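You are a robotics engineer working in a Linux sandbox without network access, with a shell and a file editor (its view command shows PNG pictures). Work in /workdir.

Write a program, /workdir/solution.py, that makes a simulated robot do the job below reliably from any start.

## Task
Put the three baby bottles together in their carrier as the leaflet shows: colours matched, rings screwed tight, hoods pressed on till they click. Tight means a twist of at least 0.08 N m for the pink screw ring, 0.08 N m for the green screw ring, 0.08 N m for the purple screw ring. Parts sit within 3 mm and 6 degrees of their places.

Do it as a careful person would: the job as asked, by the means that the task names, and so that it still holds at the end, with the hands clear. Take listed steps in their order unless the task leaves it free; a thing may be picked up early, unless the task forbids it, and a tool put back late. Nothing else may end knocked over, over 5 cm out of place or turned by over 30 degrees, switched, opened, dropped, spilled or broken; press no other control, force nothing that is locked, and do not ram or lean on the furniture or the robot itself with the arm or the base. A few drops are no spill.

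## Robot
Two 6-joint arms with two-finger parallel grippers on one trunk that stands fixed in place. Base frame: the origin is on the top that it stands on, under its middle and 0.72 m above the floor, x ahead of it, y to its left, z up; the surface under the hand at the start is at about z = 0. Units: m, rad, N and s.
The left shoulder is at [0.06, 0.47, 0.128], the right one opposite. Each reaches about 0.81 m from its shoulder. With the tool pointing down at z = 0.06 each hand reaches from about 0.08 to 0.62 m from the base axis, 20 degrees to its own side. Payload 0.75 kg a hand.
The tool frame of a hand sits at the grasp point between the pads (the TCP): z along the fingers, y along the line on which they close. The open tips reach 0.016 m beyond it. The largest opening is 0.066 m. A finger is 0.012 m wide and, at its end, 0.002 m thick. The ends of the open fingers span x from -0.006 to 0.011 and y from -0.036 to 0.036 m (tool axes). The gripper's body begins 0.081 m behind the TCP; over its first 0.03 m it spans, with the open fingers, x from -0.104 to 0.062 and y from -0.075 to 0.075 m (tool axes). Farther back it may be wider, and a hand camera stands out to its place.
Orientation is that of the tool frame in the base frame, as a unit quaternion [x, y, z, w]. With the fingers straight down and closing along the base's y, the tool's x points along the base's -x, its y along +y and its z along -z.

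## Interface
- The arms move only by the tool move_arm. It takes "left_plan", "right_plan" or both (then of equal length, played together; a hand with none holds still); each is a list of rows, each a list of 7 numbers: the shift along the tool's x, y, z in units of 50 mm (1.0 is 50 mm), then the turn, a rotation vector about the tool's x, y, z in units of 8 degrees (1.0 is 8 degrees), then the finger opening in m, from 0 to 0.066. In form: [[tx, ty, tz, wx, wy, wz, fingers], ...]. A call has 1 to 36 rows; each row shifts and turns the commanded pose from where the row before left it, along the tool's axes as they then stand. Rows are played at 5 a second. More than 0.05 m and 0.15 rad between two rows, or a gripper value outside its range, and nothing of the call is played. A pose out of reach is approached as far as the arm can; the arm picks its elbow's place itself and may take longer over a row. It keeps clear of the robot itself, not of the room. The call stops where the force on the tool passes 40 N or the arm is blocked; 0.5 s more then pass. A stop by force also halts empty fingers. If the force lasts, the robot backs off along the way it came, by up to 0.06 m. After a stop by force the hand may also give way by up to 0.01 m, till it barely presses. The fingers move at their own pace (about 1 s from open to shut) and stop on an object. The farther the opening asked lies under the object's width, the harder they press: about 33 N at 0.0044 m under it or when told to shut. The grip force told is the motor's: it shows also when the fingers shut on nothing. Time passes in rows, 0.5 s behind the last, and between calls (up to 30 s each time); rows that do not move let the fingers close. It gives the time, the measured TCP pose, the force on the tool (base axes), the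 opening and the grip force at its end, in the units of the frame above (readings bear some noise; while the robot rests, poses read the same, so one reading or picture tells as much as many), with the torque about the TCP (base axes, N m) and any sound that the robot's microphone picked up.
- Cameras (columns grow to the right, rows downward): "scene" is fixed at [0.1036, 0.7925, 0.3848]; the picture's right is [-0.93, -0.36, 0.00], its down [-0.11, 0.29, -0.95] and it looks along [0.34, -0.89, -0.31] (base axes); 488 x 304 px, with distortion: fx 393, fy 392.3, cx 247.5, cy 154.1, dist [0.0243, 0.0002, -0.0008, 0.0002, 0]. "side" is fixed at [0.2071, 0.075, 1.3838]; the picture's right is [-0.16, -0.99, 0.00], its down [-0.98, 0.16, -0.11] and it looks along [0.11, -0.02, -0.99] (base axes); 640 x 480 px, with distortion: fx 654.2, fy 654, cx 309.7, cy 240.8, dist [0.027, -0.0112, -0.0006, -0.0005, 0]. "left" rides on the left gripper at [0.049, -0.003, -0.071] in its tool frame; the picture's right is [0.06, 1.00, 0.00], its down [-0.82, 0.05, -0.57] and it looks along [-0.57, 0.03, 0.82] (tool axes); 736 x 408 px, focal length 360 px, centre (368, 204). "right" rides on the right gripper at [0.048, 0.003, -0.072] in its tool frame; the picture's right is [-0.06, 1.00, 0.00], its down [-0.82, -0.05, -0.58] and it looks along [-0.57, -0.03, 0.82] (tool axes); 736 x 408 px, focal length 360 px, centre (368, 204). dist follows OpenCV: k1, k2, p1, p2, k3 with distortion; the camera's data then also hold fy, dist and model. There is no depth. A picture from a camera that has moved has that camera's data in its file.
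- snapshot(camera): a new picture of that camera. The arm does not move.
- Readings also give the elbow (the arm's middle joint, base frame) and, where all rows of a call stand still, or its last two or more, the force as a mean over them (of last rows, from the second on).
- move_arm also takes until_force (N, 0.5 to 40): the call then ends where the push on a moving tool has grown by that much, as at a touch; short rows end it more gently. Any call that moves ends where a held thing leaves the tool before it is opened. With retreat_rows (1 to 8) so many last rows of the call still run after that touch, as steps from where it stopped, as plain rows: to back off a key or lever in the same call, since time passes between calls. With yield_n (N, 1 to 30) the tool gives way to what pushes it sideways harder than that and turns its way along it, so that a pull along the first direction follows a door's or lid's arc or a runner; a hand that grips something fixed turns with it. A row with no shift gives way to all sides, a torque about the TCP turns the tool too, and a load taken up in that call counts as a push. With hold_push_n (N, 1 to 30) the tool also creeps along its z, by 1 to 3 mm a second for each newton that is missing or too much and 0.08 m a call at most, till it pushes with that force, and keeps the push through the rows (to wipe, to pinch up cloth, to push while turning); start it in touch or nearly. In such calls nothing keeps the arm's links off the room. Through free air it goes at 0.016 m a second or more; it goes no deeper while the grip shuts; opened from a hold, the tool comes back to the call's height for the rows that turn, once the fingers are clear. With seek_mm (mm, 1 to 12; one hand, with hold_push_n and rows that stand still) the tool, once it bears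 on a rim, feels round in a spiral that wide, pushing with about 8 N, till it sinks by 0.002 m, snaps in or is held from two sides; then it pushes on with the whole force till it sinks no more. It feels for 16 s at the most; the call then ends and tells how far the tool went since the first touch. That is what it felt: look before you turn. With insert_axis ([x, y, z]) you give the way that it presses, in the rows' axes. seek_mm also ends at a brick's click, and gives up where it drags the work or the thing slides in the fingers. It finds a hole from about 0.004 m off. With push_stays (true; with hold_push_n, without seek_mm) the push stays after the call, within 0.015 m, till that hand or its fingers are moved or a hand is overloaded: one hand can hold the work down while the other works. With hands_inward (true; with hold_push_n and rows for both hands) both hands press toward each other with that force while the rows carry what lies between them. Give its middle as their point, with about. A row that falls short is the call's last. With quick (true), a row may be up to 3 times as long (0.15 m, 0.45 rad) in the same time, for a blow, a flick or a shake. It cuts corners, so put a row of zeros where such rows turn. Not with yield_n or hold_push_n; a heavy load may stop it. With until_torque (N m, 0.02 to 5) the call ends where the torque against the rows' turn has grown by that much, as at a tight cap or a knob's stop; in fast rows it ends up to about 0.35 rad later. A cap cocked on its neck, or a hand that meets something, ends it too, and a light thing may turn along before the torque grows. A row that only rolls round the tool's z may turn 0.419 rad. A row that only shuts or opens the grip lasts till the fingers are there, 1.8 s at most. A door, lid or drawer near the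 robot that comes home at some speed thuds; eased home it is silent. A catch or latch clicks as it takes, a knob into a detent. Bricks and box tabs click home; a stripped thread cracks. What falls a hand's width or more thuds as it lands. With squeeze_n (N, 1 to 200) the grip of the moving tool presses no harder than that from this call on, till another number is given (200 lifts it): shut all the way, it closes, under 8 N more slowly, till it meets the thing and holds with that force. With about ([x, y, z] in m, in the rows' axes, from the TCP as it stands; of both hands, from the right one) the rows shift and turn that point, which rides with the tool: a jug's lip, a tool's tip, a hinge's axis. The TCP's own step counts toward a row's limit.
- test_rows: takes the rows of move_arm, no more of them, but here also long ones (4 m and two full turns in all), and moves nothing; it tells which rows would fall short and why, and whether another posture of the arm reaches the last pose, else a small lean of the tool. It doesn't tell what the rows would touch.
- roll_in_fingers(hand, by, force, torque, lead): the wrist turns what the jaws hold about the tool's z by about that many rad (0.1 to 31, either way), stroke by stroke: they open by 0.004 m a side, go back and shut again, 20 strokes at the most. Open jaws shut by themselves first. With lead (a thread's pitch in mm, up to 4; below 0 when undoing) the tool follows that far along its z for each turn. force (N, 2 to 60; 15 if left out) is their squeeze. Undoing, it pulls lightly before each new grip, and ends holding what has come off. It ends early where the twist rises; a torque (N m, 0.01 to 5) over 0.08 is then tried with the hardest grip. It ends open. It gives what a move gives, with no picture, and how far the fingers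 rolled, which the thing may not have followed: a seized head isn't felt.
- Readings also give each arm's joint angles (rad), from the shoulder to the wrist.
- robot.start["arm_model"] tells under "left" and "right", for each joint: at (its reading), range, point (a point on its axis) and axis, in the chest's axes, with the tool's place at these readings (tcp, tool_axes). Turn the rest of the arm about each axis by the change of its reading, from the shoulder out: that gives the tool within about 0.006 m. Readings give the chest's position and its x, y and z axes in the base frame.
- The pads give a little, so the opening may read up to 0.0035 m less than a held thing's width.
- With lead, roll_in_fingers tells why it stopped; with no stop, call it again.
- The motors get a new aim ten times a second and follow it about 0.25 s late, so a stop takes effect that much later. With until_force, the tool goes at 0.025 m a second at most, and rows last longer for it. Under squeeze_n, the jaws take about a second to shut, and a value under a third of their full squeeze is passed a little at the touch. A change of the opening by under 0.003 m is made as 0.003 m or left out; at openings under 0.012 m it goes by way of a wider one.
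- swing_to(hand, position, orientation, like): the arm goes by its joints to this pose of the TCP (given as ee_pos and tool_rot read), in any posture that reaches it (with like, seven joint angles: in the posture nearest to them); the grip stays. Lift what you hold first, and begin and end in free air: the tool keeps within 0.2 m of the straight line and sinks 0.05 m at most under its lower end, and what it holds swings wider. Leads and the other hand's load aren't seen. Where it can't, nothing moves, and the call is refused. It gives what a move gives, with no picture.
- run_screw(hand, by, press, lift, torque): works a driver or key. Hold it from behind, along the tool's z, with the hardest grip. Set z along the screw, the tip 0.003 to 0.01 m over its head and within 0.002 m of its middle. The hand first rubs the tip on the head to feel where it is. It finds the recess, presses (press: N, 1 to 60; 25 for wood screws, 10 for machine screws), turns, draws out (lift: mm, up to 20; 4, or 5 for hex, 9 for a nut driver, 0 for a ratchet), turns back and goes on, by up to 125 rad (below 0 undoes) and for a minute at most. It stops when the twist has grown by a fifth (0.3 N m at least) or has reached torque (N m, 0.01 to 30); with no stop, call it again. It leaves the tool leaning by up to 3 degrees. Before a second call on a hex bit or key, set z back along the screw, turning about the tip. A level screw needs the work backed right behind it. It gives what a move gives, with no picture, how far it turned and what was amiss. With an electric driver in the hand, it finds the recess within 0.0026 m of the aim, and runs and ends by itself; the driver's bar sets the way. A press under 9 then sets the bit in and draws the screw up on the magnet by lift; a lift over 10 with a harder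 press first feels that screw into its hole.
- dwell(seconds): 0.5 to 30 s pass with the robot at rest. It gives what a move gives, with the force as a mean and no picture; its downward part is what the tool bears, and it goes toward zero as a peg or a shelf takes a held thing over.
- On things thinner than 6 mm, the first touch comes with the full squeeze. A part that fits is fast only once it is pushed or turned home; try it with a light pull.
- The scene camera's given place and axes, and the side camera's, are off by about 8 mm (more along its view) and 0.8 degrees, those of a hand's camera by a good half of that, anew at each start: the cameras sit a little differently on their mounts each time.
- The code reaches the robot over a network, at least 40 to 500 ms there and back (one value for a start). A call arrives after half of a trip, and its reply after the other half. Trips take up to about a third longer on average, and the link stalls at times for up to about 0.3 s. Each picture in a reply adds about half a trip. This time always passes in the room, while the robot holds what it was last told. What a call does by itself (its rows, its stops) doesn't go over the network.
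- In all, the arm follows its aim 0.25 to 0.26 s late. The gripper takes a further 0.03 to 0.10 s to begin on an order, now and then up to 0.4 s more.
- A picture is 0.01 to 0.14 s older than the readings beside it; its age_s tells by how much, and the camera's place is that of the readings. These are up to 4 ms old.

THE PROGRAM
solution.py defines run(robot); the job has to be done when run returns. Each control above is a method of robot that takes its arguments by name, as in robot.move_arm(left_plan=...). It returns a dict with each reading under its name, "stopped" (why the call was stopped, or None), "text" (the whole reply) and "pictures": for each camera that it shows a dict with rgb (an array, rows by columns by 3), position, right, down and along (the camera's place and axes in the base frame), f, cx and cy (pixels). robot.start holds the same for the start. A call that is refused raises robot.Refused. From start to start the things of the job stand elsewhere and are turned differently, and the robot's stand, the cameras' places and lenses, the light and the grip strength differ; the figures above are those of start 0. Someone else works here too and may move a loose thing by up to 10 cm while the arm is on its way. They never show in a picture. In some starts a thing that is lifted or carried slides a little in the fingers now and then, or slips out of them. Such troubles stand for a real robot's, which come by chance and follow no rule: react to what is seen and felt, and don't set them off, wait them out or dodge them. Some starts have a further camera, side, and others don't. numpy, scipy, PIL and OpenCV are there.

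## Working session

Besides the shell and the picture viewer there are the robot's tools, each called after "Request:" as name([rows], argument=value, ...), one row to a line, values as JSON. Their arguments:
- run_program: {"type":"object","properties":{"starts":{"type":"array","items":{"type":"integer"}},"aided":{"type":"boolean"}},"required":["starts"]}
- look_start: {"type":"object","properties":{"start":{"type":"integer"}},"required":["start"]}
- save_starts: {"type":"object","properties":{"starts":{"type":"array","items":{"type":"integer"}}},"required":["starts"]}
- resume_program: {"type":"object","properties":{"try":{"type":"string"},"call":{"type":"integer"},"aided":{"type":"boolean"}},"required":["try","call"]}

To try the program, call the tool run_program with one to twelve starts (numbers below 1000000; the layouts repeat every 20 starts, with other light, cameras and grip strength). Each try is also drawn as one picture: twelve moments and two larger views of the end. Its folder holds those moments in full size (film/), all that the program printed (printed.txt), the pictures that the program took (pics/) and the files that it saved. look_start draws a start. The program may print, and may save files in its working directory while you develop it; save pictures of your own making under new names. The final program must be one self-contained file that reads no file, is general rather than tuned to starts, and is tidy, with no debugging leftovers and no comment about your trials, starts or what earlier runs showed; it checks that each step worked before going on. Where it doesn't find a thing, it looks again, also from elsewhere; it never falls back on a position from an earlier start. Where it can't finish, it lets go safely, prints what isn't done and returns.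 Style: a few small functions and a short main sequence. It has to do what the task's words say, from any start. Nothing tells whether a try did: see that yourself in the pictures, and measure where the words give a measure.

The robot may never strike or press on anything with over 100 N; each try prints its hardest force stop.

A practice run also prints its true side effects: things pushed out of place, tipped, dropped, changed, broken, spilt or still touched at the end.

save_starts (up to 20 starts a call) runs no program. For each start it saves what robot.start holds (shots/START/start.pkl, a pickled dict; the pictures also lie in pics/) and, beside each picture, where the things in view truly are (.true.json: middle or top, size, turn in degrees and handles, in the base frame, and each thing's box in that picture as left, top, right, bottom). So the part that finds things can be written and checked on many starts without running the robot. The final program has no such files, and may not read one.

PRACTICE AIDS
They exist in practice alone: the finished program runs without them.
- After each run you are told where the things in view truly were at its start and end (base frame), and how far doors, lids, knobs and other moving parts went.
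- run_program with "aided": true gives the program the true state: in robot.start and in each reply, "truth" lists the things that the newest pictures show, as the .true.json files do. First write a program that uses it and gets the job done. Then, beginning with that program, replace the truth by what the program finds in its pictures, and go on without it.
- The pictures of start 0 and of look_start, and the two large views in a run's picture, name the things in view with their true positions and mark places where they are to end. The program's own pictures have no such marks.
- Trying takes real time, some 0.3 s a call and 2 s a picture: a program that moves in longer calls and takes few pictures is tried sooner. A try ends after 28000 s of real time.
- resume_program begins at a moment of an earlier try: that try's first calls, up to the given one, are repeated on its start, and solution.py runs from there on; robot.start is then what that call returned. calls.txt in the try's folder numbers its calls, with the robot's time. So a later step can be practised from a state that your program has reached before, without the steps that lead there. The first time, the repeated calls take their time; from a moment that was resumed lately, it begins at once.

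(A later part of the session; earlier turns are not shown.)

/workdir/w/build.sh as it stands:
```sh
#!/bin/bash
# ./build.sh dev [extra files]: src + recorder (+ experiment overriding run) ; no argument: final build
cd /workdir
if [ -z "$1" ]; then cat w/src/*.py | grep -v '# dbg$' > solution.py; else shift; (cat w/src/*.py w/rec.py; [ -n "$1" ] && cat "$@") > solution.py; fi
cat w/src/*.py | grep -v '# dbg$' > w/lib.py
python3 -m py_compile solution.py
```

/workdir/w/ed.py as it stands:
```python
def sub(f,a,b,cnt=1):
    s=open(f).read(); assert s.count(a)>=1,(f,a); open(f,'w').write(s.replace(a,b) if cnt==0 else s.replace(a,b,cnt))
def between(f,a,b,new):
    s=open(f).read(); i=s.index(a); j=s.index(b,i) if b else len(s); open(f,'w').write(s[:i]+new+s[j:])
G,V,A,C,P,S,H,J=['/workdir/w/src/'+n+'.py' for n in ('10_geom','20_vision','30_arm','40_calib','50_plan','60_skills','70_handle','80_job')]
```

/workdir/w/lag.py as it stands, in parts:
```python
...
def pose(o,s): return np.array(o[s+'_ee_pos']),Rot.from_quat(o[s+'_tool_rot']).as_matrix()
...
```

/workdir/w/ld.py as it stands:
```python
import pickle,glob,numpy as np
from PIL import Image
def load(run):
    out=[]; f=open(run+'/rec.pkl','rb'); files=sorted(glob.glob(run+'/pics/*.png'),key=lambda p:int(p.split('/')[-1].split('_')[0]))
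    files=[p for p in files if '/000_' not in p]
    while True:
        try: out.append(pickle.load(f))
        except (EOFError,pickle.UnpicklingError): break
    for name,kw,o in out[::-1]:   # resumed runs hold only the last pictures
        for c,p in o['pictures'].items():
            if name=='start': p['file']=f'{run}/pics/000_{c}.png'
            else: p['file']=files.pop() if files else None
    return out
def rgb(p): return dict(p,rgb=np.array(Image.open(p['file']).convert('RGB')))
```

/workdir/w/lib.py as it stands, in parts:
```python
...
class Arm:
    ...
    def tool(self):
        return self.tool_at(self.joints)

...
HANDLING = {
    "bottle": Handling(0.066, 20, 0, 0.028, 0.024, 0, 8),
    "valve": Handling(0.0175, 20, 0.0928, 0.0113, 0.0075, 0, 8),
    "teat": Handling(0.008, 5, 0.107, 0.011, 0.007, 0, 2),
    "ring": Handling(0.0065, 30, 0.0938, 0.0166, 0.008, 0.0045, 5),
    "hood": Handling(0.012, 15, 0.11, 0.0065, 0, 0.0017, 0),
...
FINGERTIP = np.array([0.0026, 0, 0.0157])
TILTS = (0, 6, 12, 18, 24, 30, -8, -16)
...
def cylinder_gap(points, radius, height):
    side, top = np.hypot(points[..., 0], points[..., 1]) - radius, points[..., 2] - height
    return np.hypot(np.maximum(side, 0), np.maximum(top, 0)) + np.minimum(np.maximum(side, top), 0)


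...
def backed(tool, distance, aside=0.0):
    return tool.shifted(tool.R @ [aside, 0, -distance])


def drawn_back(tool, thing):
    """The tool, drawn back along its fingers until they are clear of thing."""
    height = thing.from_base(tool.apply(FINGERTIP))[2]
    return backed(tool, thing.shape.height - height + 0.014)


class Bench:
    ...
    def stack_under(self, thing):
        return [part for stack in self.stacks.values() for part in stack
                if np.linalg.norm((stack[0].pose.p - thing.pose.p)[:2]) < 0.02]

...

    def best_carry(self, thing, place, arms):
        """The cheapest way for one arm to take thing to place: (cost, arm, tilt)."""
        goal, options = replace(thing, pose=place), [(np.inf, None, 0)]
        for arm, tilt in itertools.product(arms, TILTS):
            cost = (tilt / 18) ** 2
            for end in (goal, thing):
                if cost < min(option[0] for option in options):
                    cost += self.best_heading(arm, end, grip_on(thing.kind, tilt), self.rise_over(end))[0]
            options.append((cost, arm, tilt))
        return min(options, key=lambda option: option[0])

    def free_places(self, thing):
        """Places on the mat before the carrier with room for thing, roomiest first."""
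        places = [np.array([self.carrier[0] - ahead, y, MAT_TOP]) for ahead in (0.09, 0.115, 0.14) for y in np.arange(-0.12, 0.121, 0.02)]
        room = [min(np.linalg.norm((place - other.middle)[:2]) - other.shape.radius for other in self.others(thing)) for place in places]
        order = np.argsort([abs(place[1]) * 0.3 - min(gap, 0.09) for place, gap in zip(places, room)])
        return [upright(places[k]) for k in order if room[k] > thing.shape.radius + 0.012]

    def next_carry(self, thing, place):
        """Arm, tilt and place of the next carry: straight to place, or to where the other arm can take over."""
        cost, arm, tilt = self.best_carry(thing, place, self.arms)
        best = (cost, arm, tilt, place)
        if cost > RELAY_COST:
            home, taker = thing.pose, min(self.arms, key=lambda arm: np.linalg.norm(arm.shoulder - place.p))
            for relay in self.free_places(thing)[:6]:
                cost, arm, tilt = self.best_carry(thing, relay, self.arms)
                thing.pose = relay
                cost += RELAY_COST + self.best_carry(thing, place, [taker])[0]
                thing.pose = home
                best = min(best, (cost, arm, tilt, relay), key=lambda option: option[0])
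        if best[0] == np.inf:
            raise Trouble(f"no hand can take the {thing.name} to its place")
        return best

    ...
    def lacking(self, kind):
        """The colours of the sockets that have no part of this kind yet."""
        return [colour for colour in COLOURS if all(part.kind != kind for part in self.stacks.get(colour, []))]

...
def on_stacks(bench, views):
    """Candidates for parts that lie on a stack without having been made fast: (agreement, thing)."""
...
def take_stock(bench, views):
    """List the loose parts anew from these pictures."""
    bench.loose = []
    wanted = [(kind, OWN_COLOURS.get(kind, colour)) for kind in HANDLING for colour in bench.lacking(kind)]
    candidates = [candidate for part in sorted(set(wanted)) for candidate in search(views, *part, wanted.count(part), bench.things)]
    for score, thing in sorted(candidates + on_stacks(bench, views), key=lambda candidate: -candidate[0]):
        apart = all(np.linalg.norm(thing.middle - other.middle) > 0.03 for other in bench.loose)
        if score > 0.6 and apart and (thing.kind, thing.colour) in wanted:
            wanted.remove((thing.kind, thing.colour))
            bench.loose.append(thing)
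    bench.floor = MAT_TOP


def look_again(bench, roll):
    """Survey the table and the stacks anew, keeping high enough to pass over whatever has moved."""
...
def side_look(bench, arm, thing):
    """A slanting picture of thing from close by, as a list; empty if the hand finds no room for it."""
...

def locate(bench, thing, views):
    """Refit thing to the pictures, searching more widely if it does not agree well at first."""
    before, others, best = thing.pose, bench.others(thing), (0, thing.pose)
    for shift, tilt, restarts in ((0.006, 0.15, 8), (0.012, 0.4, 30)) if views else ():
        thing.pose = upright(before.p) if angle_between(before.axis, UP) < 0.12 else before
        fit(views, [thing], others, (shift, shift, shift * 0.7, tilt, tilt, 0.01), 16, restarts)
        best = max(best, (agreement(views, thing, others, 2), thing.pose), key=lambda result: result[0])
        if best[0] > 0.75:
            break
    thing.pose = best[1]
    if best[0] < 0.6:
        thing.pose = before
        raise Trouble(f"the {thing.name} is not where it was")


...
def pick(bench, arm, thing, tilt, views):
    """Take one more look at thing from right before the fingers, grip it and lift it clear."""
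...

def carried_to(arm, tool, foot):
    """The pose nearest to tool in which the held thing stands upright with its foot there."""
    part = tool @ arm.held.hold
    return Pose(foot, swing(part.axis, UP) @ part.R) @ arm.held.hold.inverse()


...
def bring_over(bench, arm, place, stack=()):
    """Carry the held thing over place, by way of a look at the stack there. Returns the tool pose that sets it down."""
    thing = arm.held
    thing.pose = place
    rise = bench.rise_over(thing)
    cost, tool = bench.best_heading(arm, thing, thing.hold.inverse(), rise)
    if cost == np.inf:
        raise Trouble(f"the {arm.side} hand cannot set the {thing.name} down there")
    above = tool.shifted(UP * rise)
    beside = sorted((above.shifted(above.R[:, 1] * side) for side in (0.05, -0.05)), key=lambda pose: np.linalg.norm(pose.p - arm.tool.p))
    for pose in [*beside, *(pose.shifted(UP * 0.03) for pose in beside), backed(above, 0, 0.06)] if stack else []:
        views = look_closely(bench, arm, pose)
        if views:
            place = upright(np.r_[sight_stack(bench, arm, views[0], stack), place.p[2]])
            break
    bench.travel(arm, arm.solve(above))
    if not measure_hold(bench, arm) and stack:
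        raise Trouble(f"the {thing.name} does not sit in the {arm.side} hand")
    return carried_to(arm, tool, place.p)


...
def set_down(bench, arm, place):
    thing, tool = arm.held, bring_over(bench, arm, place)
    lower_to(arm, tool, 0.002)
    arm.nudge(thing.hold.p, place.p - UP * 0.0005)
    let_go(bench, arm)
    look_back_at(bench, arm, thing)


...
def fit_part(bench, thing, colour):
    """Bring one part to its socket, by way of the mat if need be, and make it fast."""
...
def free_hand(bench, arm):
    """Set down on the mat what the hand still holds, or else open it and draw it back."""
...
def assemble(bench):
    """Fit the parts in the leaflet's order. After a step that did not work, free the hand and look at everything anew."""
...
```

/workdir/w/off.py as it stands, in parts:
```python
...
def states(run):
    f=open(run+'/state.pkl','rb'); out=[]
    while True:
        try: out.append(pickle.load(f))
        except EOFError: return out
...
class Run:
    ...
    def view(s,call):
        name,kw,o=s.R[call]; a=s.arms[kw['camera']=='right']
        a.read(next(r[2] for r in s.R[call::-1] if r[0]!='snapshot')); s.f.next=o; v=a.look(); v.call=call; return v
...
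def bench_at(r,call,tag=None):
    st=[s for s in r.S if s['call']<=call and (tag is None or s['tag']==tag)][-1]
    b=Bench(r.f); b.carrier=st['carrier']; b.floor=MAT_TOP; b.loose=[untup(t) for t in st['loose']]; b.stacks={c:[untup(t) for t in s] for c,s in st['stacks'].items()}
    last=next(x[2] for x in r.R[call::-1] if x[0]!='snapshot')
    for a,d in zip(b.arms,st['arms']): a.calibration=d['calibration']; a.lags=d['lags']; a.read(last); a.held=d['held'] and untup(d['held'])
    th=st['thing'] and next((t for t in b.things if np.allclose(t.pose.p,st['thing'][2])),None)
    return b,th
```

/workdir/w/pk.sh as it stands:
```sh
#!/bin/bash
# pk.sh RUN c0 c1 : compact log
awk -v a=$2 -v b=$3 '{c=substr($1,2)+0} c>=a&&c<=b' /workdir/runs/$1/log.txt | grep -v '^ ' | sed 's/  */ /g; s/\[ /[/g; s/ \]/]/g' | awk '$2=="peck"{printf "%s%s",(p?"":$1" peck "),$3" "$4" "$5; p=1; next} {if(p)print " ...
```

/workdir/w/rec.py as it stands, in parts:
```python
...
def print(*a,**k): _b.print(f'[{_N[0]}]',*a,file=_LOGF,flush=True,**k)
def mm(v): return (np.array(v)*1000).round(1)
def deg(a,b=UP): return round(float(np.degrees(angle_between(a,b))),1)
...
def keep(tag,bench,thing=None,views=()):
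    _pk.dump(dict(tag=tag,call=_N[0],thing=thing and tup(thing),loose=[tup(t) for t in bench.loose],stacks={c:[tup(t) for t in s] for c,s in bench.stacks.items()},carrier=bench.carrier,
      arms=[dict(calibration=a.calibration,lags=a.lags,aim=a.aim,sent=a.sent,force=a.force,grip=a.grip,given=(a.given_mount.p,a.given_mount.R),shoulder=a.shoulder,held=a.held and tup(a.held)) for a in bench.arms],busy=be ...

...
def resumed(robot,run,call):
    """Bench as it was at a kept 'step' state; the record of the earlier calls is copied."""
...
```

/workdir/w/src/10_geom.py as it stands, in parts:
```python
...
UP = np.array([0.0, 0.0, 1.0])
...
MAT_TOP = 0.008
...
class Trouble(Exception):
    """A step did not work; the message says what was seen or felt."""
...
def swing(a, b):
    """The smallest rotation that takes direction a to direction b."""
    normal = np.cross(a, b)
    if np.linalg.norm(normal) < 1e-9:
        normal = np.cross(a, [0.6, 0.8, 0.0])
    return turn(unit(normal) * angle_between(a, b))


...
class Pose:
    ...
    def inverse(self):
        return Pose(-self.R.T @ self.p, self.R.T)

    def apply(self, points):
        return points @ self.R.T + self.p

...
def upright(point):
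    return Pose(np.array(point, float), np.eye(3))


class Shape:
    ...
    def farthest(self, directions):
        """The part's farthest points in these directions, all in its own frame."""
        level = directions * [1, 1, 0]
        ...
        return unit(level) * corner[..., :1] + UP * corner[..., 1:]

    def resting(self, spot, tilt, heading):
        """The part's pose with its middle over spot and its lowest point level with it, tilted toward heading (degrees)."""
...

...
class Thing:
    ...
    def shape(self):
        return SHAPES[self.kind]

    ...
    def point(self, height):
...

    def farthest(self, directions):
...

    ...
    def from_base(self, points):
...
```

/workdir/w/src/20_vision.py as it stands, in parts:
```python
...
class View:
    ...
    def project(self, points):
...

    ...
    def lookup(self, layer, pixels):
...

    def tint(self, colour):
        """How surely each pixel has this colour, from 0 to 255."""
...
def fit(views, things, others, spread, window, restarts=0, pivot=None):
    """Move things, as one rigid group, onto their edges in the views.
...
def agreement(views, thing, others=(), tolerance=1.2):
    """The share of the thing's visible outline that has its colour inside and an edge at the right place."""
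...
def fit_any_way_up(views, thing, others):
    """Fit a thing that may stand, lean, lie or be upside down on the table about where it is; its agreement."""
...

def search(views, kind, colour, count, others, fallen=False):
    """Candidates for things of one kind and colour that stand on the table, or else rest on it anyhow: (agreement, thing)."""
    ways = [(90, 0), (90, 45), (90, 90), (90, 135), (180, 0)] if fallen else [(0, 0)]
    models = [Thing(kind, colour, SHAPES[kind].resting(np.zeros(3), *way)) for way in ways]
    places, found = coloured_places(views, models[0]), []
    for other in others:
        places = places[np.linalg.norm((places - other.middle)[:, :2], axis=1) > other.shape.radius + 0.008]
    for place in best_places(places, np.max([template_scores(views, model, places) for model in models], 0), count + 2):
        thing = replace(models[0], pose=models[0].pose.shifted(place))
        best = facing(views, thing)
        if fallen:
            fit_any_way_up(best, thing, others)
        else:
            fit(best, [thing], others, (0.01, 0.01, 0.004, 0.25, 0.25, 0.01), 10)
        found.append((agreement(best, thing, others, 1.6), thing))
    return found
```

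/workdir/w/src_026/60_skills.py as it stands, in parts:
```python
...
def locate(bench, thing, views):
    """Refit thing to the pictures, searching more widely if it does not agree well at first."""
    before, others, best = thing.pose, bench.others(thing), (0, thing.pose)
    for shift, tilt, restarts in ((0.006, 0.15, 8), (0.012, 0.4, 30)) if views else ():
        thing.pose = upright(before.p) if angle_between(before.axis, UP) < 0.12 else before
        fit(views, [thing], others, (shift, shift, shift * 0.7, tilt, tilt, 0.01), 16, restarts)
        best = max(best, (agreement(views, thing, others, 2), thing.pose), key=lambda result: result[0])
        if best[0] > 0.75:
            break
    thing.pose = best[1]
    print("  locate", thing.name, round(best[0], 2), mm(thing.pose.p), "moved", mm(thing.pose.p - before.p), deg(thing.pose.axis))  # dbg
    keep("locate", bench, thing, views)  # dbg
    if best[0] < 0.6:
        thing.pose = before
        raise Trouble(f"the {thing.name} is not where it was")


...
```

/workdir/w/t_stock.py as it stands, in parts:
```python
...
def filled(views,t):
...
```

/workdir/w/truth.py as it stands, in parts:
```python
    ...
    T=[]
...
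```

```bash
cd /workdir/w; python3 - <<'E'
from ed import *
sub(V,'''def search(views,''','''def filled(views, thing):
    """The share of a thing's axis that shows its colour, which tells a hood from a ring."""
    axis = np.array([thing.point(share * thing.shape.height) for share in (0.1, 0.3, 0.5, 0.7, 0.9)])
    tints = [view.lookup(view.tint(thing.colour), pixel) for view in views for pixel in view.project(axis) if view.lookup(view.free, pixel)]
    return np.mean(np.greater(tints, 100)) if tints else 0


def search(views,''')
sub(V,"found.append((agreement(best, thing, others, 1.6), thing))\n    return found",'''found.append((agreement(best, thing, others, 1.6) * (filled(best, thing) if kind == "hood" else 1), thing))
    return found''')
between(S,'    candidates = [candidate for part','    bench.floor = MAT_TOP\n','''    candidates = on_stacks(bench, views)
    for fallen, least in ((False, 0.75), (True, 0.63)):
        for part in sorted(set(wanted)):
            candidates += search(views, *part, wanted.count(part), bench.things, fallen)
        for score, thing in sorted(candidates, key=lambda candidate: -candidate[0]):
            apart = all(np.linalg.norm((thing.middle - other.middle)[:2]) > 0.03 for other in bench.loose)
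            if score > least and apart and (thing.kind, thing.colour) in wanted:
                wanted.remove((thing.kind, thing.colour))
                bench.loose.append(thing)
                print("found", thing.name, round(score, 2), mm(thing.middle), deg(thing.pose.axis), fallen)  # dbg
''')
between(S,'def locate(','    print("  locate"','''def locate(bench, thing, views):
    """Refit thing to the pictures, searching more widely, and at last any way up, if it does not agree well at first."""
    before, others, best = thing.pose, bench.others(thing), (0, thing.pose)
    start = upright(before.p) if thing.tilt < 7 else before
    for shift, tilt, restarts in ((0.006, 0.15, 8), (0.012, 0.4, 30)):
        if best[0] < 0.75:
            thing.pose = start
            fit(views, [thing], others, (shift, shift, shift * 0.7, tilt, tilt, 0.01), 16, restarts)
            best = max(best, (agreement(views, thing, others, 2), thing.pose), key=lambda result: result[0])
    thing.pose = best[1]
    if best[0] < 0.75 and not bench.stack_under(thing):
        best = max(best, (fit_any_way_up(views, thing, others) - 0.1, thing.pose), key=lambda result: result[0])
    thing.pose = best[1]
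''')
sub(P,"points[..., 2] - height\n","abs(points[..., 2] - height / 2) - height / 2\n")
sub(P,'''    height = thing.from_base(tool.apply(FINGERTIP))[2]
    return backed(tool, thing.shape.height - height + 0.014)
''','''    return backed(tool, (tool.apply(FINGERTIP) - thing.farthest(-tool.axis)) @ tool.axis + 0.014)
''')
sub(P,'''    def best_carry(self, thing, place, arms):''','''    def best_carry(self, thing, place, arms, tilts=TILTS):''')
sub(P,"for arm, tilt in itertools.product(arms, TILTS):\n            cost = (tilt / 18) ** 2","for arm, tilt in itertools.product(arms, tilts):\n            cost = ((abs(tilt) - tilts[0]) / 18) ** 2")
sub(P,'''    def next_carry(self, thing, place):
        """Arm, tilt and place of the next carry: straight to place, or to where the other arm can take over."""
''','''    def righting_carry(self, thing):
        """A carry to the mat that turns a fallen thing toward upright, or else only lays it where that can be done."""
        for turned in (95, 70, 0):
            left = max(thing.tilt - turned, 0)
            tilts = [sign * ((thing.tilt + left) / 2 + extra) for extra in (0, 7, -7) for sign in (1, -1)]
            for place in self.free_places(thing)[:6]:
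                goals = [thing.shape.resting(place.p, left, heading) for heading in ((180, 135, 225) if left else (0,))]
                best = min(((*self.best_carry(thing, goal, self.arms, tilts), goal) for goal in goals), key=lambda option: option[0])
                if best[0] < np.inf:
                    return best
        raise Trouble(f"no hand can stand the {thing.name} up")

    def next_carry(self, thing, place):
        """Cost, arm, tilt and place of the next carry: straight to place, or to where the other arm can take over."""
        if thing.tilt > 50:
            return self.righting_carry(thing)
''')
sub(H,'''def carried_to(arm, tool, foot):
    """The pose nearest to tool in which the held thing stands upright with its foot there."""
    part = tool @ arm.held.hold
    return Pose(foot, swing(part.axis, UP) @ part.R) @ arm.held.hold.inverse()
''','''def carried_to(arm, tool, place):
    """The pose nearest to tool in which the held thing has its foot and axis as place has."""
    part = tool @ arm.held.hold
    return Pose(place.p, swing(part.axis, place.axis) @ part.R) @ arm.held.hold.inverse()
''')
sub(H,"return carried_to(arm, tool, place.p)","return carried_to(arm, tool, place)")
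E
./build.sh dev; cat > t.py <<'E'
from off import *
r=Run('027_start16'); st=[s for s in r.S if s['tag']=='stock'][-1]
b,_=bench_at(r,st['call'],'stock'); views=[r.view(c) for c in st['views']]
t0=time.process_time(); take_stock(b,views); print(time.process_time()-t0)
for t in b.loose: print(t.name,t.middle,round(t.tilt))
for t in b.loose:
    if t.tilt>50:
        home=t.pose
        for k in range(4):
            if t.tilt<50: break
            t0=time.process_time()
            try: c,a,tl,g=b.righting_carry(t)
            except Trouble as e: print(e); break
            t.pose=g; print(t.name,round(c,1),a.side,round(tl),t.middle,g.axis,round(time.process_time()-t0,1))
        t.pose=home
E
python3 t.py
```

```text
42.381690804
pink hood [ 0.5665 -0.4257  0.0162] 1
green ring [ 0.4109 -0.2489  0.0191] 0
amber teat [ 0.3434 -0.047   0.0363] 0
green bottle [0.526  0.3019 0.0583] 0
purple ring [ 0.1849 -0.1811  0.0174] 11
pink bottle [0.403  0.301  0.0589] 0
blue valve [0.2464 0.1281 0.0218] 1
blue valve [0.1798 0.1315 0.0145] 1
amber teat [ 0.2167 -0.0347  0.0288] 0
purple hood [ 0.2161 -0.3093  0.0335] 1
amber teat [0.2941 0.2441 0.0307] 0
blue valve [0.1919 0.0753 0.0178] 20
green hood [ 0.4265 -0.3951  0.0241] 88
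pink ring [ 0.6329 -0.2957  0.0111] 178
purple bottle [0.3271 0.195  0.0353] 92
green hood 2.1 right -37 [0.2944 0.02   0.0311] [0. 0. 1.] 0.3
no hand can stand the pink ring up
purple bottle 1.6 left -92 [0.2944 0.02   0.0348] [-0.7067  0.7067 -0.0326] 7.5
purple bottle 2.4 left -53 [0.2944 0.02   0.06  ] [0. 0. 1.] 0.3
```

```bash
cd /workdir/w; tail -2 ../runs/027_start16/calls.txt; cat > x_right.py <<'E'

def stand_up(bench,thing):
    views=[]
    for _ in range(8):
        if thing.tilt<50: break
        cost,arm,tilt,goal=bench.righting_carry(thing)
        if not views or views[0].arm is not arm:
            views=side_look(bench,arm,thing); locate(bench,thing,views); continue
        print('CARRY',thing.name,round(thing.tilt),arm.side,round(tilt),round(cost,1),mm(goal.p),deg(goal.axis))
        pick(bench,arm,thing,tilt,views); set_down(bench,arm,goal); views=[]
    print('STOOD',thing.name,round(thing.tilt))

def topple(bench,thing,to):
    for place in bench.free_places(thing)[:6]:
        mid=(thing.tilt+to)/2
        best=min(((*bench.best_carry(thing,g,bench.arms,[mid,-mid,mid+7,-mid-7,mid-7,7-mid]),g) for g in [thing.shape.resting(place.p,to,h) for h in (180,135,225,0)]),key=lambda o:o[0])
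        if best[0]<np.inf: break
    else: raise Trouble('cannot topple')
    cost,arm,tilt,goal=best
    views=side_look(bench,arm,thing); locate(bench,thing,views)
    print('TOPPLE',thing.name,to,arm.side,round(tilt))
    pick(bench,arm,thing,tilt,views); set_down(bench,arm,goal)

def run(robot):
    bench=resumed(robot,'027_start16',257)
    def get(kind,colour): return min((t for t in bench.loose if t.kind==kind and t.colour==colour),key=lambda t:np.linalg.norm(t.pose.p[:2]-[0.3,0]))
    def safely(f,*a):
        for _ in range(3):
            try: return f(bench,get(*a[0]),*a[1:])
            except Trouble as t:
                print('TROUBLE',t); free_hand(bench,bench.busy); look_again(bench,0)
    try:
        look_again(bench,0)
        safely(stand_up,('bottle','purple'))
        fit_part(bench,get('bottle','purple'),'purple')
        safely(stand_up,('hood','green'))
        keep('step',bench)
        safely(topple,('ring','green'),90); safely(topple,('ring','green'),180); safely(stand_up,('ring','green'))
        keep('step',bench)
    except Exception: print(traceback.format_exc())
E
./build.sh dev w/x_right.py
```

```text
256 366.6 s move_arm
257 366.7 s snapshot
```

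Request:
resume_program(try="027_start16", call=257)

```text
start 16: the program ran to its end; ended at 932 s after 294 calls; force stops 0; side effects: none; picture: runs/028_start16/film.png
truly, at the start (base frame, m): pink baby bottle middle [0.402, 0.304, 0.06], turned -161.0 degrees; air valve middle [0.236, 0.231, 0.021], turned 162.0 degrees; rubber teat middle [0.294, 0.246, 0.029], turned -90.0 degrees; green baby bottle middle [0.524, 0.305, 0.06], turned -47.0 degrees; air valve middle [0.192, 0.078, 0.017], turned -107.0 degrees; rubber teat middle [0.148, -0.016, 0.021], turned -134.0 degrees; purple baby bottle middle [0.351, 0.171, 0.06], turned -92.0 degrees; air valve middle [0.249, 0.17, 0.021], turned 97.0 degrees; rubber teat middle [0.281, -0.014, 0.029], turned -33.0 degrees; pink screw ring middle [0.526, -0.223, 0.02], turned 82.0 degrees; pink bottle hood middle [0.55, -0.34, 0.031], turned 87.0 degrees; green screw ring middle [0.364, -0.194, 0.02], turned 86.0 degrees; green bottle hood middle [0.394, -0.287, 0.031], turned -30.0 degrees; purple screw ring middle [0.186, -0.178, 0.016], turned 11.0 degrees; purple bottle hood middle [0.218, -0.306, 0.031], turned -8.0 degrees; bottle carrier middle [0.385, -0.01, 0.026], turned -90.0 degrees
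truly, at the end (base frame, m): pink baby bottle middle [0.402, 0.304, 0.06], turned -161.0 degrees; air valve middle [0.159, 0.268, 0.013], turned 138.0 degrees; rubber teat middle [0.294, 0.246, 0.029], turned -90.0 degrees; green baby bottle middle [0.524, 0.305, 0.06], turned -47.0 degrees; air valve middle [0.192, 0.077, 0.017], turned -107.0 degrees; rubber teat middle [0.218, -0.032, 0.029], turned -132.0 degrees; purple baby bottle middle [0.384, -0.098, 0.068], turned -110.0 degrees; air valve middle [0.181, 0.113, 0.013], turned 157.0 degrees; rubber teat middle [0.343, -0.045, 0.037], turned -34.0 degrees; pink screw ring middle [0.635, -0.291, 0.012], turned 90.0 degrees; pink bottle hood middle [0.565, -0.414, 0.023], turned 86.0 degrees; green screw ring middle [0.271, -0.119, 0.02], turned 55.0 degrees; green bottle hood middle [0.273, 0.006, 0.031], turned 106.0 degrees; purple screw ring middle [0.186, -0.178, 0.016], turned 11.0 degrees; purple bottle hood middle [0.218, -0.306, 0.031], turned -8.0 degrees; bottle carrier middle [0.385, -0.01, 0.026], turned -90.0 degrees
```

```bash
cd /workdir; w/pk.sh 028_start16 257 600 160 | grep -v 'found\|on stack\|peck\|push'
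```

```text
[282] missing []
[284] locate purple bottle 0.86 [272. 116.7 34.7] moved [-0.1 0.4 0.7] 89.7
[284] CARRY purple bottle 90 left 52 1.7 [294.4 20. 8.] 0.0
[286] locate purple bottle 0.91 [272. 116.7 34.7] moved [0. 0. 0.1] 89.8
[289] at grip [-0.3 -0.9 0.6] 0.4
[291] gripped 50.7 15.6
[293] hold purple bottle 0.78 50.7 [0.3 0.2 0.3] 0.3
[295] hold purple bottle 0.86 50.7 [-0.9 0.1 0.8] 0.2
[305] lowered [-1.1 0.2 1.3] 0.3
[311] locate purple bottle 0.9 [294.5 21.1 8.7] moved [1.2 0.8 -0.6] 0.5
[311] STOOD purple bottle 0
[311] SEAT purple bottle purple [151.7 -7.3] 0.5
[314] locate purple bottle 0.91 [294.5 20.7 8.7] moved [-0. -0.4 0.] 0.3
[314] SEAT purple bottle purple [151.4 -7.3] 0.3
[314] CARRY purple bottle to purple right 6 0.1 direct
[316] locate purple bottle 0.93 [294.5 20.7 8.7] moved [0. -0. -0.] 0.3
[319] at grip [0.5 0.3 0.6] 0.4
[321] gripped 51.1 18.2
[323] hold purple bottle 0.79 51.1 [-0.5 0.4 0.6] 0.2
[325] stack purple socket 0.86 [0. 0. 0.]
[327] hold purple bottle 0.78 51.1 [0.1 0.1 0.] 0.1
[333] lowered [0.2 0.4 31.2] 0.3
[339] hold purple bottle 0.82 51.1 [0. 0. -0.] 0.0
[344] locate purple bottle 0.89 [383.2 -101.3 16.1] moved [-1. -0.1 0.1] 0.3
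[344] SEAT purple bottle purple [1. 0.1] 0.3
[346] locate green hood 0.94 [427.8 -371.2 23.6] moved [1.1 0.8 0.8] 89.7
[346] CARRY green hood 90 right -38 2.2 [294.4 20. 8.] 0.0
[348] locate green hood 0.86 [425.9 -371.5 25.2] moved [-1.8 -0.2 1.6] 90.5
[350] at grip [0.8 -0.6 0.1] 0.3
[352] gripped 48.0 13.1
[354] hold green hood 0.95 48.0 [-4. 0. -3.2] 9.1
[354] TROUBLE the right hand cannot set the green hood down there
[359] hold green hood 0.92 48.0 [0.4 0.2 -0.7] 1.0
[369] lowered [-0.6 0.3 4.4] 0.7
[375] locate green hood 0.83 [272.1 2.4 9.] moved [3.4 2.1 -3.3] 0.6
[400] missing []
[400] STOOD green hood 5
[403] locate green ring 0.93 [411. -248.6 7.8] moved [0.1 0.1 0.1] 0.1
[403] TOPPLE green ring 90 right 52
[405] locate green ring 0.92 [410.7 -248.8 8.3] moved [-0.3 -0.3 0.5] 0.3
[407] at grip [0.6 0.4 0.6] 0.3
[409] gripped 48.0 27.0
[411] hold green ring 0.8 48.0 [-0.3 0. -0.3] 1.6
[413] hold green ring 0.83 48.0 [0.1 -0. -0.2] 0.1
[423] lowered [-0.7 0.2 1.6] 89.4
[429] locate green ring 0.95 [280.8 -119.9 34.2] moved [1. 0.7 0.3] 90.1
[429] TROUBLE cannot topple
[457] missing []
[457] TROUBLE cannot topple
[485] missing []
[485] TROUBLE cannot topple
[513] missing []
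[516] locate green ring 0.93 [281. -120.1 34.2] moved [0.1 -0.1 0.4] 90.0
[516] CARRY green ring 90 right 45 2.3 [269.4 -120. 8.] 0.0
[518] locate green ring 0.95 [281. -119.9 34.1] moved [-0.1 0.1 -0.1] 90.3
[528] at grip [-0.7 -0.6 -1.9] 0.2
[530] gripped 48.0 26.8
[532] hold green ring 0.93 48.0 [-1.4 0. 0.3] 0.5
[535] hold green ring 0.93 48.0 [-0.2 0. 0.] 0.3
[545] lowered [0.4 -0.7 2.6] 0.8
[551] locate green ring 0.91 [270. -122.3 8.7] moved [-0. -0.6 -0.7] 0.3
[551] STOOD green ring 0
```

View /workdir/runs/028_start16/film.png

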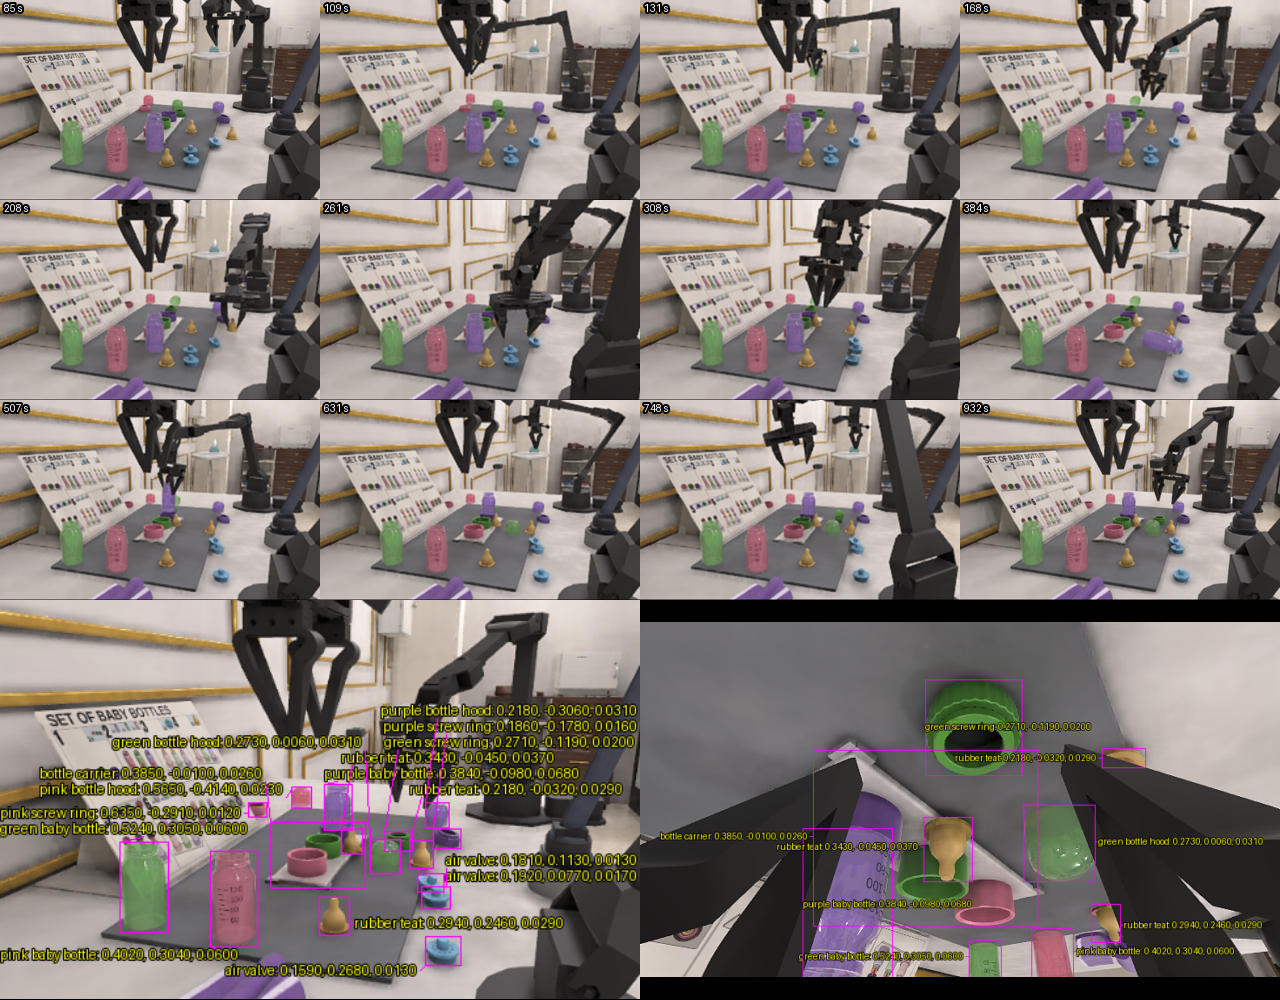

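```bash
cd /workdir/w; grep -n 'CARRY' ../runs/026_start16/log.txt | cut -c1-100; cat > t.py <<'E'
from off import *
import sys
from multiprocessing import Pool
r=Run('026_start16')
def case(a):
    call,kind,spot,tilt,head=a
    b,_=bench_at(r,call,'step'); t=next(t for t in b.loose if t.kind==kind)
    t.pose=t.shape.resting(np.array(spot),tilt,head); out=[]; t0=time.process_time()
    for k in range(5):
        if t.tilt<50: break
        try: c,arm,tl,g=b.righting_carry(t)
        except Trouble as e: out.append('FAIL'); break
        t.pose=g; out.append(f'{arm.side[0]}{tl:.0f}>{t.tilt:.0f}')
    return f"{kind} {spot[:2]} {tilt}/{head} {' '.join(out)} {time.process_time()-t0:.0f}s"
C={s['call']:[t[0] for t in s['loose']] for s in r.S if s['tag']=='step'}
first={k:max(c for c,l in C.items() if l.count(k)==3) for k in HANDLING}
cases=[(first[k],k,spot,tilt,head) for k,tilts in (('ring',(180,90)),('hood',(180,90)),('teat',(112,)),('valve',(135,)),('bottle',(90,))) for spot in ((0.28,-0.1,0.008),(0.46,-0.15,0.008)) for tilt in tilts for head in ((0,) if tilt==180 else (0,100,250))]
with Pool(2) as p: print('\n'.join(p.map(case,cases)))
E
OMP_NUM_THREADS=1 python3 t.py
```

```text
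24:[61] CARRY pink bottle to pink left 0 0.1 direct
41:[90] CARRY green bottle to green left 12 0.6 direct
58:[125] CARRY purple bottle to purple left 0 2.7 [269.4  60.    8. ]
69:[154] CARRY purple bottle to purple right 6 0.1 direct
86:[188] CARRY blue valve to pink left 0 0.2 direct
102:[218] CARRY blue valve to purple right 0 0.2 direct
118:[247] CARRY blue valve to green left 12 0.7 direct
134:[285] CARRY amber teat to pink left 0 0.1 direct
150:[315] CARRY amber teat to purple right 0 0.3 direct
169:[348] CARRY amber teat to green right -8 1.0 direct
186:[377] CARRY purple ring to purple right 0 0.3 direct
225:[454] CARRY green ring to green right -16 1.5 direct
282:[587] CARRY pink ring to pink right 0 2.9 [244.4  20.    8. ]
293:[608] CARRY pink ring to pink left 0 0.1 direct
332:[689] CARRY purple hood to purple right 0 0.0 direct
352:[732] CARRY green hood to green right 12 0.5 direct
372:[779] CARRY pink hood to pink right -8 3.4 [244.4  20.    8. ]
383:[809] CARRY pink hood to pink left 0 0.1 direct
ring (0.28, -0.1) 180/0 l138>110 r62>15 3s
ring (0.28, -0.1) 90/0 l-97>90 r-38>0 8s
ring (0.28, -0.1) 90/100 r45>0 0s
ring (0.28, -0.1) 90/250 r45>0 0s
ring (0.46, -0.15) 180/0 r138>110 l62>15 3s
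ring (0.46, -0.15) 90/0 r62>20 2s
ring (0.46, -0.15) 90/100 r-97>90 r-38>0 7s
ring (0.46, -0.15) 90/250 r-45>0 0s
hood (0.28, -0.1) 180/0 l138>110 r62>15 5s
hood (0.28, -0.1) 90/0 l-90>90 r-45>0 8s
hood (0.28, -0.1) 90/100 r45>0 0s
hood (0.28, -0.1) 90/250 r45>0 0s
hood (0.46, -0.15) 180/0 r145>110 r62>15 5s
hood (0.46, -0.15) 90/0 r62>20 2s
hood (0.46, -0.15) 90/100 r-97>90 r-45>0 8s
hood (0.46, -0.15) 90/250 r-45>0 0s
teat (0.28, -0.1) 112/0 r-112>112 l64>17 8s
teat (0.28, -0.1) 112/100 l77>42 4s
teat (0.28, -0.1) 112/250 r70>42 4s
teat (0.46, -0.15) 112/0 r105>112 l64>17 7s
teat (0.46, -0.15) 112/100 r119>112 l64>17 7s
teat (0.46, -0.15) 112/250 r-70>42 4s
valve (0.28, -0.1) 135/0 r-135>135 r94>40 6s
valve (0.28, -0.1) 135/100 r-100>65 r-26>0 3s
valve (0.28, -0.1) 135/250 r-93>65 r40>0 4s
valve (0.46, -0.15) 135/0 r128>135 r-100>65 r-26>0 9s
valve (0.46, -0.15) 135/100 r142>135 r-100>65 r-26>0 9s
valve (0.46, -0.15) 135/250 r-100>65 r-26>0 3s
bottle (0.28, -0.1) 90/0 r52>0 0s
bottle (0.28, -0.1) 90/100 r52>0 0s
bottle (0.28, -0.1) 90/250 r-45>0 0s
bottle (0.46, -0.15) 90/0 r90>90 r-45>0 7s
bottle (0.46, -0.15) 90/100 l-38>0 0s
bottle (0.46, -0.15) 90/250 r-52>0 0s
```

```bash
cd /workdir/w; python3 - <<'E'
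from ed import *
sub(P,'''        for turned in (95, 70, 0):
            left = max(thing.tilt - turned, 0)
''','''        for left in [left for left in (0, 20, 40) if thing.tilt - left < 100][:2] + [88]:
''')
sub(P,"((180, 135, 225) if left else (0,))","((90, 270, 135, 225) if left else (0,))")
E
./build.sh dev; sed -i "s/,('bottle',(90,)))/)/; s/('hood',(180,90))/('hood',(180,))/" t.py; OMP_NUM_THREADS=1 python3 t.py
cat > x_right.py <<'E'

def topple(bench,thing,to):
    for place in bench.free_places(thing)[:10]:
        mid=(thing.tilt+to)/2
        best=min(((*bench.best_carry(thing,g,bench.arms,[mid,-mid,mid+7,-mid-7,mid-7,7-mid]),g) for g in [thing.shape.resting(place.p,to,h) for h in (90,270,135,225)]),key=lambda o:o[0])
        if best[0]<np.inf: break
    else: raise Trouble('cannot topple')
    cost,arm,tilt,goal=best
    views=side_look(bench,arm,thing); locate(bench,thing,views)
    print('TOPPLE',thing.name,to,arm.side,round(tilt))
    pick(bench,arm,thing,tilt,views); set_down(bench,arm,goal)

_fit=fit_part; _todo={'valve':[100],'teat':[95],'ring':[88,160],'hood':[88,170]}
def fit_part(bench,thing,colour):
    while _todo[thing.kind] and len(bench.lacking(thing.kind))==(1 if thing.kind in ('valve','teat') else 3):
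        topple(bench,thing,_todo[thing.kind].pop(0))
    _fit(bench,thing,colour)

def run(robot):
    bench=resumed(robot,'026_start16',244)
    try: assemble(bench)
    except Exception: print(traceback.format_exc())
E
./build.sh dev w/x_right.py; python3 -c "
from off import *
print([s['call'] for s in states('/workdir/runs/026_start16') if s['tag']=='step'])"
```

```text
ring (0.28, -0.1) 180/0 l-134>88 r44>0 1s
ring (0.28, -0.1) 90/0 l-96>88 l37>0 11s
ring (0.28, -0.1) 90/100 r45>0 0s
ring (0.28, -0.1) 90/250 r45>0 0s
ring (0.46, -0.15) 180/0 r-134>88 l37>0 1s
ring (0.46, -0.15) 90/0 r62>20 3s
ring (0.46, -0.15) 90/100 r-96>88 r44>0 10s
ring (0.46, -0.15) 90/250 r-45>0 0s
hood (0.28, -0.1) 180/0 l-134>88 r44>0 1s
hood (0.46, -0.15) 180/0 r-134>88 l37>0 1s
teat (0.28, -0.1) 112/0 r-107>88 l-44>0 12s
teat (0.28, -0.1) 112/100 r73>20 2s
teat (0.28, -0.1) 112/250 r-59>20 1s
teat (0.46, -0.15) 112/0 r83>40 6s
teat (0.46, -0.15) 112/100 FAIL 14s
teat (0.46, -0.15) 112/250 r-59>20 1s
valve (0.28, -0.1) 135/0 FAIL 8s
valve (0.28, -0.1) 135/100 r94>40 1s
valve (0.28, -0.1) 135/250 r94>40 1s
valve (0.46, -0.15) 135/0 r-112>88 r-44>0 4s
valve (0.46, -0.15) 135/100 FAIL 8s
valve (0.46, -0.15) 135/250 r-88>40 1s
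[58, 88, 88, 123, 123, 185, 185, 215, 215, 244, 244, 283, 283, 312, 312, 346, 346, 375, 375, 406, 452, 483, 585, 641, 686, 714, 730, 761, 776, 836]
```

```bash
cd /workdir/w; python3 - <<'E'
from ed import *
sub(P,"[:2] + [88]:","[:2] + [88, thing.tilt]:")
E
./build.sh dev w/x_right.py
```

```text
(no output)
```

Request:
resume_program(try="026_start16", call=244)

```text
start 16: the program ran to its end; ended at 2330 s after 1076 calls; force stops 0; side effects: fb ring pink is still touched; picture: runs/029_start16/film.png
truly, at the start (base frame, m): pink baby bottle middle [0.402, 0.304, 0.06], turned -161.0 degrees; air valve middle [0.236, 0.231, 0.021], turned 162.0 degrees; rubber teat middle [0.294, 0.246, 0.029], turned -90.0 degrees; green baby bottle middle [0.524, 0.305, 0.06], turned -47.0 degrees; air valve middle [0.192, 0.078, 0.017], turned -107.0 degrees; rubber teat middle [0.148, -0.016, 0.021], turned -134.0 degrees; purple baby bottle middle [0.351, 0.171, 0.06], turned -92.0 degrees; air valve middle [0.249, 0.17, 0.021], turned 97.0 degrees; rubber teat middle [0.281, -0.014, 0.029], turned -33.0 degrees; pink screw ring middle [0.526, -0.223, 0.02], turned 82.0 degrees; pink bottle hood middle [0.55, -0.34, 0.031], turned 87.0 degrees; green screw ring middle [0.364, -0.194, 0.02], turned 86.0 degrees; green bottle hood middle [0.394, -0.287, 0.031], turned -30.0 degrees; purple screw ring middle [0.186, -0.178, 0.016], turned 11.0 degrees; purple bottle hood middle [0.218, -0.306, 0.031], turned -8.0 degrees; bottle carrier middle [0.385, -0.01, 0.026], turned -90.0 degrees
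truly, at the end (base frame, m): pink baby bottle middle [0.385, 0.078, 0.068], turned 179.0 degrees; air valve middle [0.384, -0.01, 0.122], turned 29.0 degrees; rubber teat middle [0.442, 0.136, 0.023], turned -5.0 degrees; green baby bottle middle [0.384, -0.011, 0.068], turned -147.0 degrees; air valve middle [0.385, -0.097, 0.122], turned -168.0 degrees; rubber teat middle [0.384, -0.097, 0.144], turned -104.0 degrees; purple baby bottle middle [0.385, -0.097, 0.068], turned -119.0 degrees; air valve middle [0.479, 0.2, 0.021], turned 135.0 degrees; rubber teat middle [0.384, -0.011, 0.144], turned -71.0 degrees; pink screw ring middle [0.337, 0.053, 0.185], turned 97.0 degrees; pink bottle hood middle [0.55, -0.34, 0.031], turned 87.0 degrees; green screw ring middle [0.384, -0.011, 0.121], turned 178.0 degrees; green bottle hood middle [0.394, -0.287, 0.031], turned -30.0 degrees; purple screw ring middle [0.23, 0.012, 0.02], turned 119.0 degrees; purple bottle hood middle [0.218, -0.306, 0.031], turned -8.0 degrees; bottle carrier middle [0.384, -0.01, 0.026], turned -90.0 degrees
```

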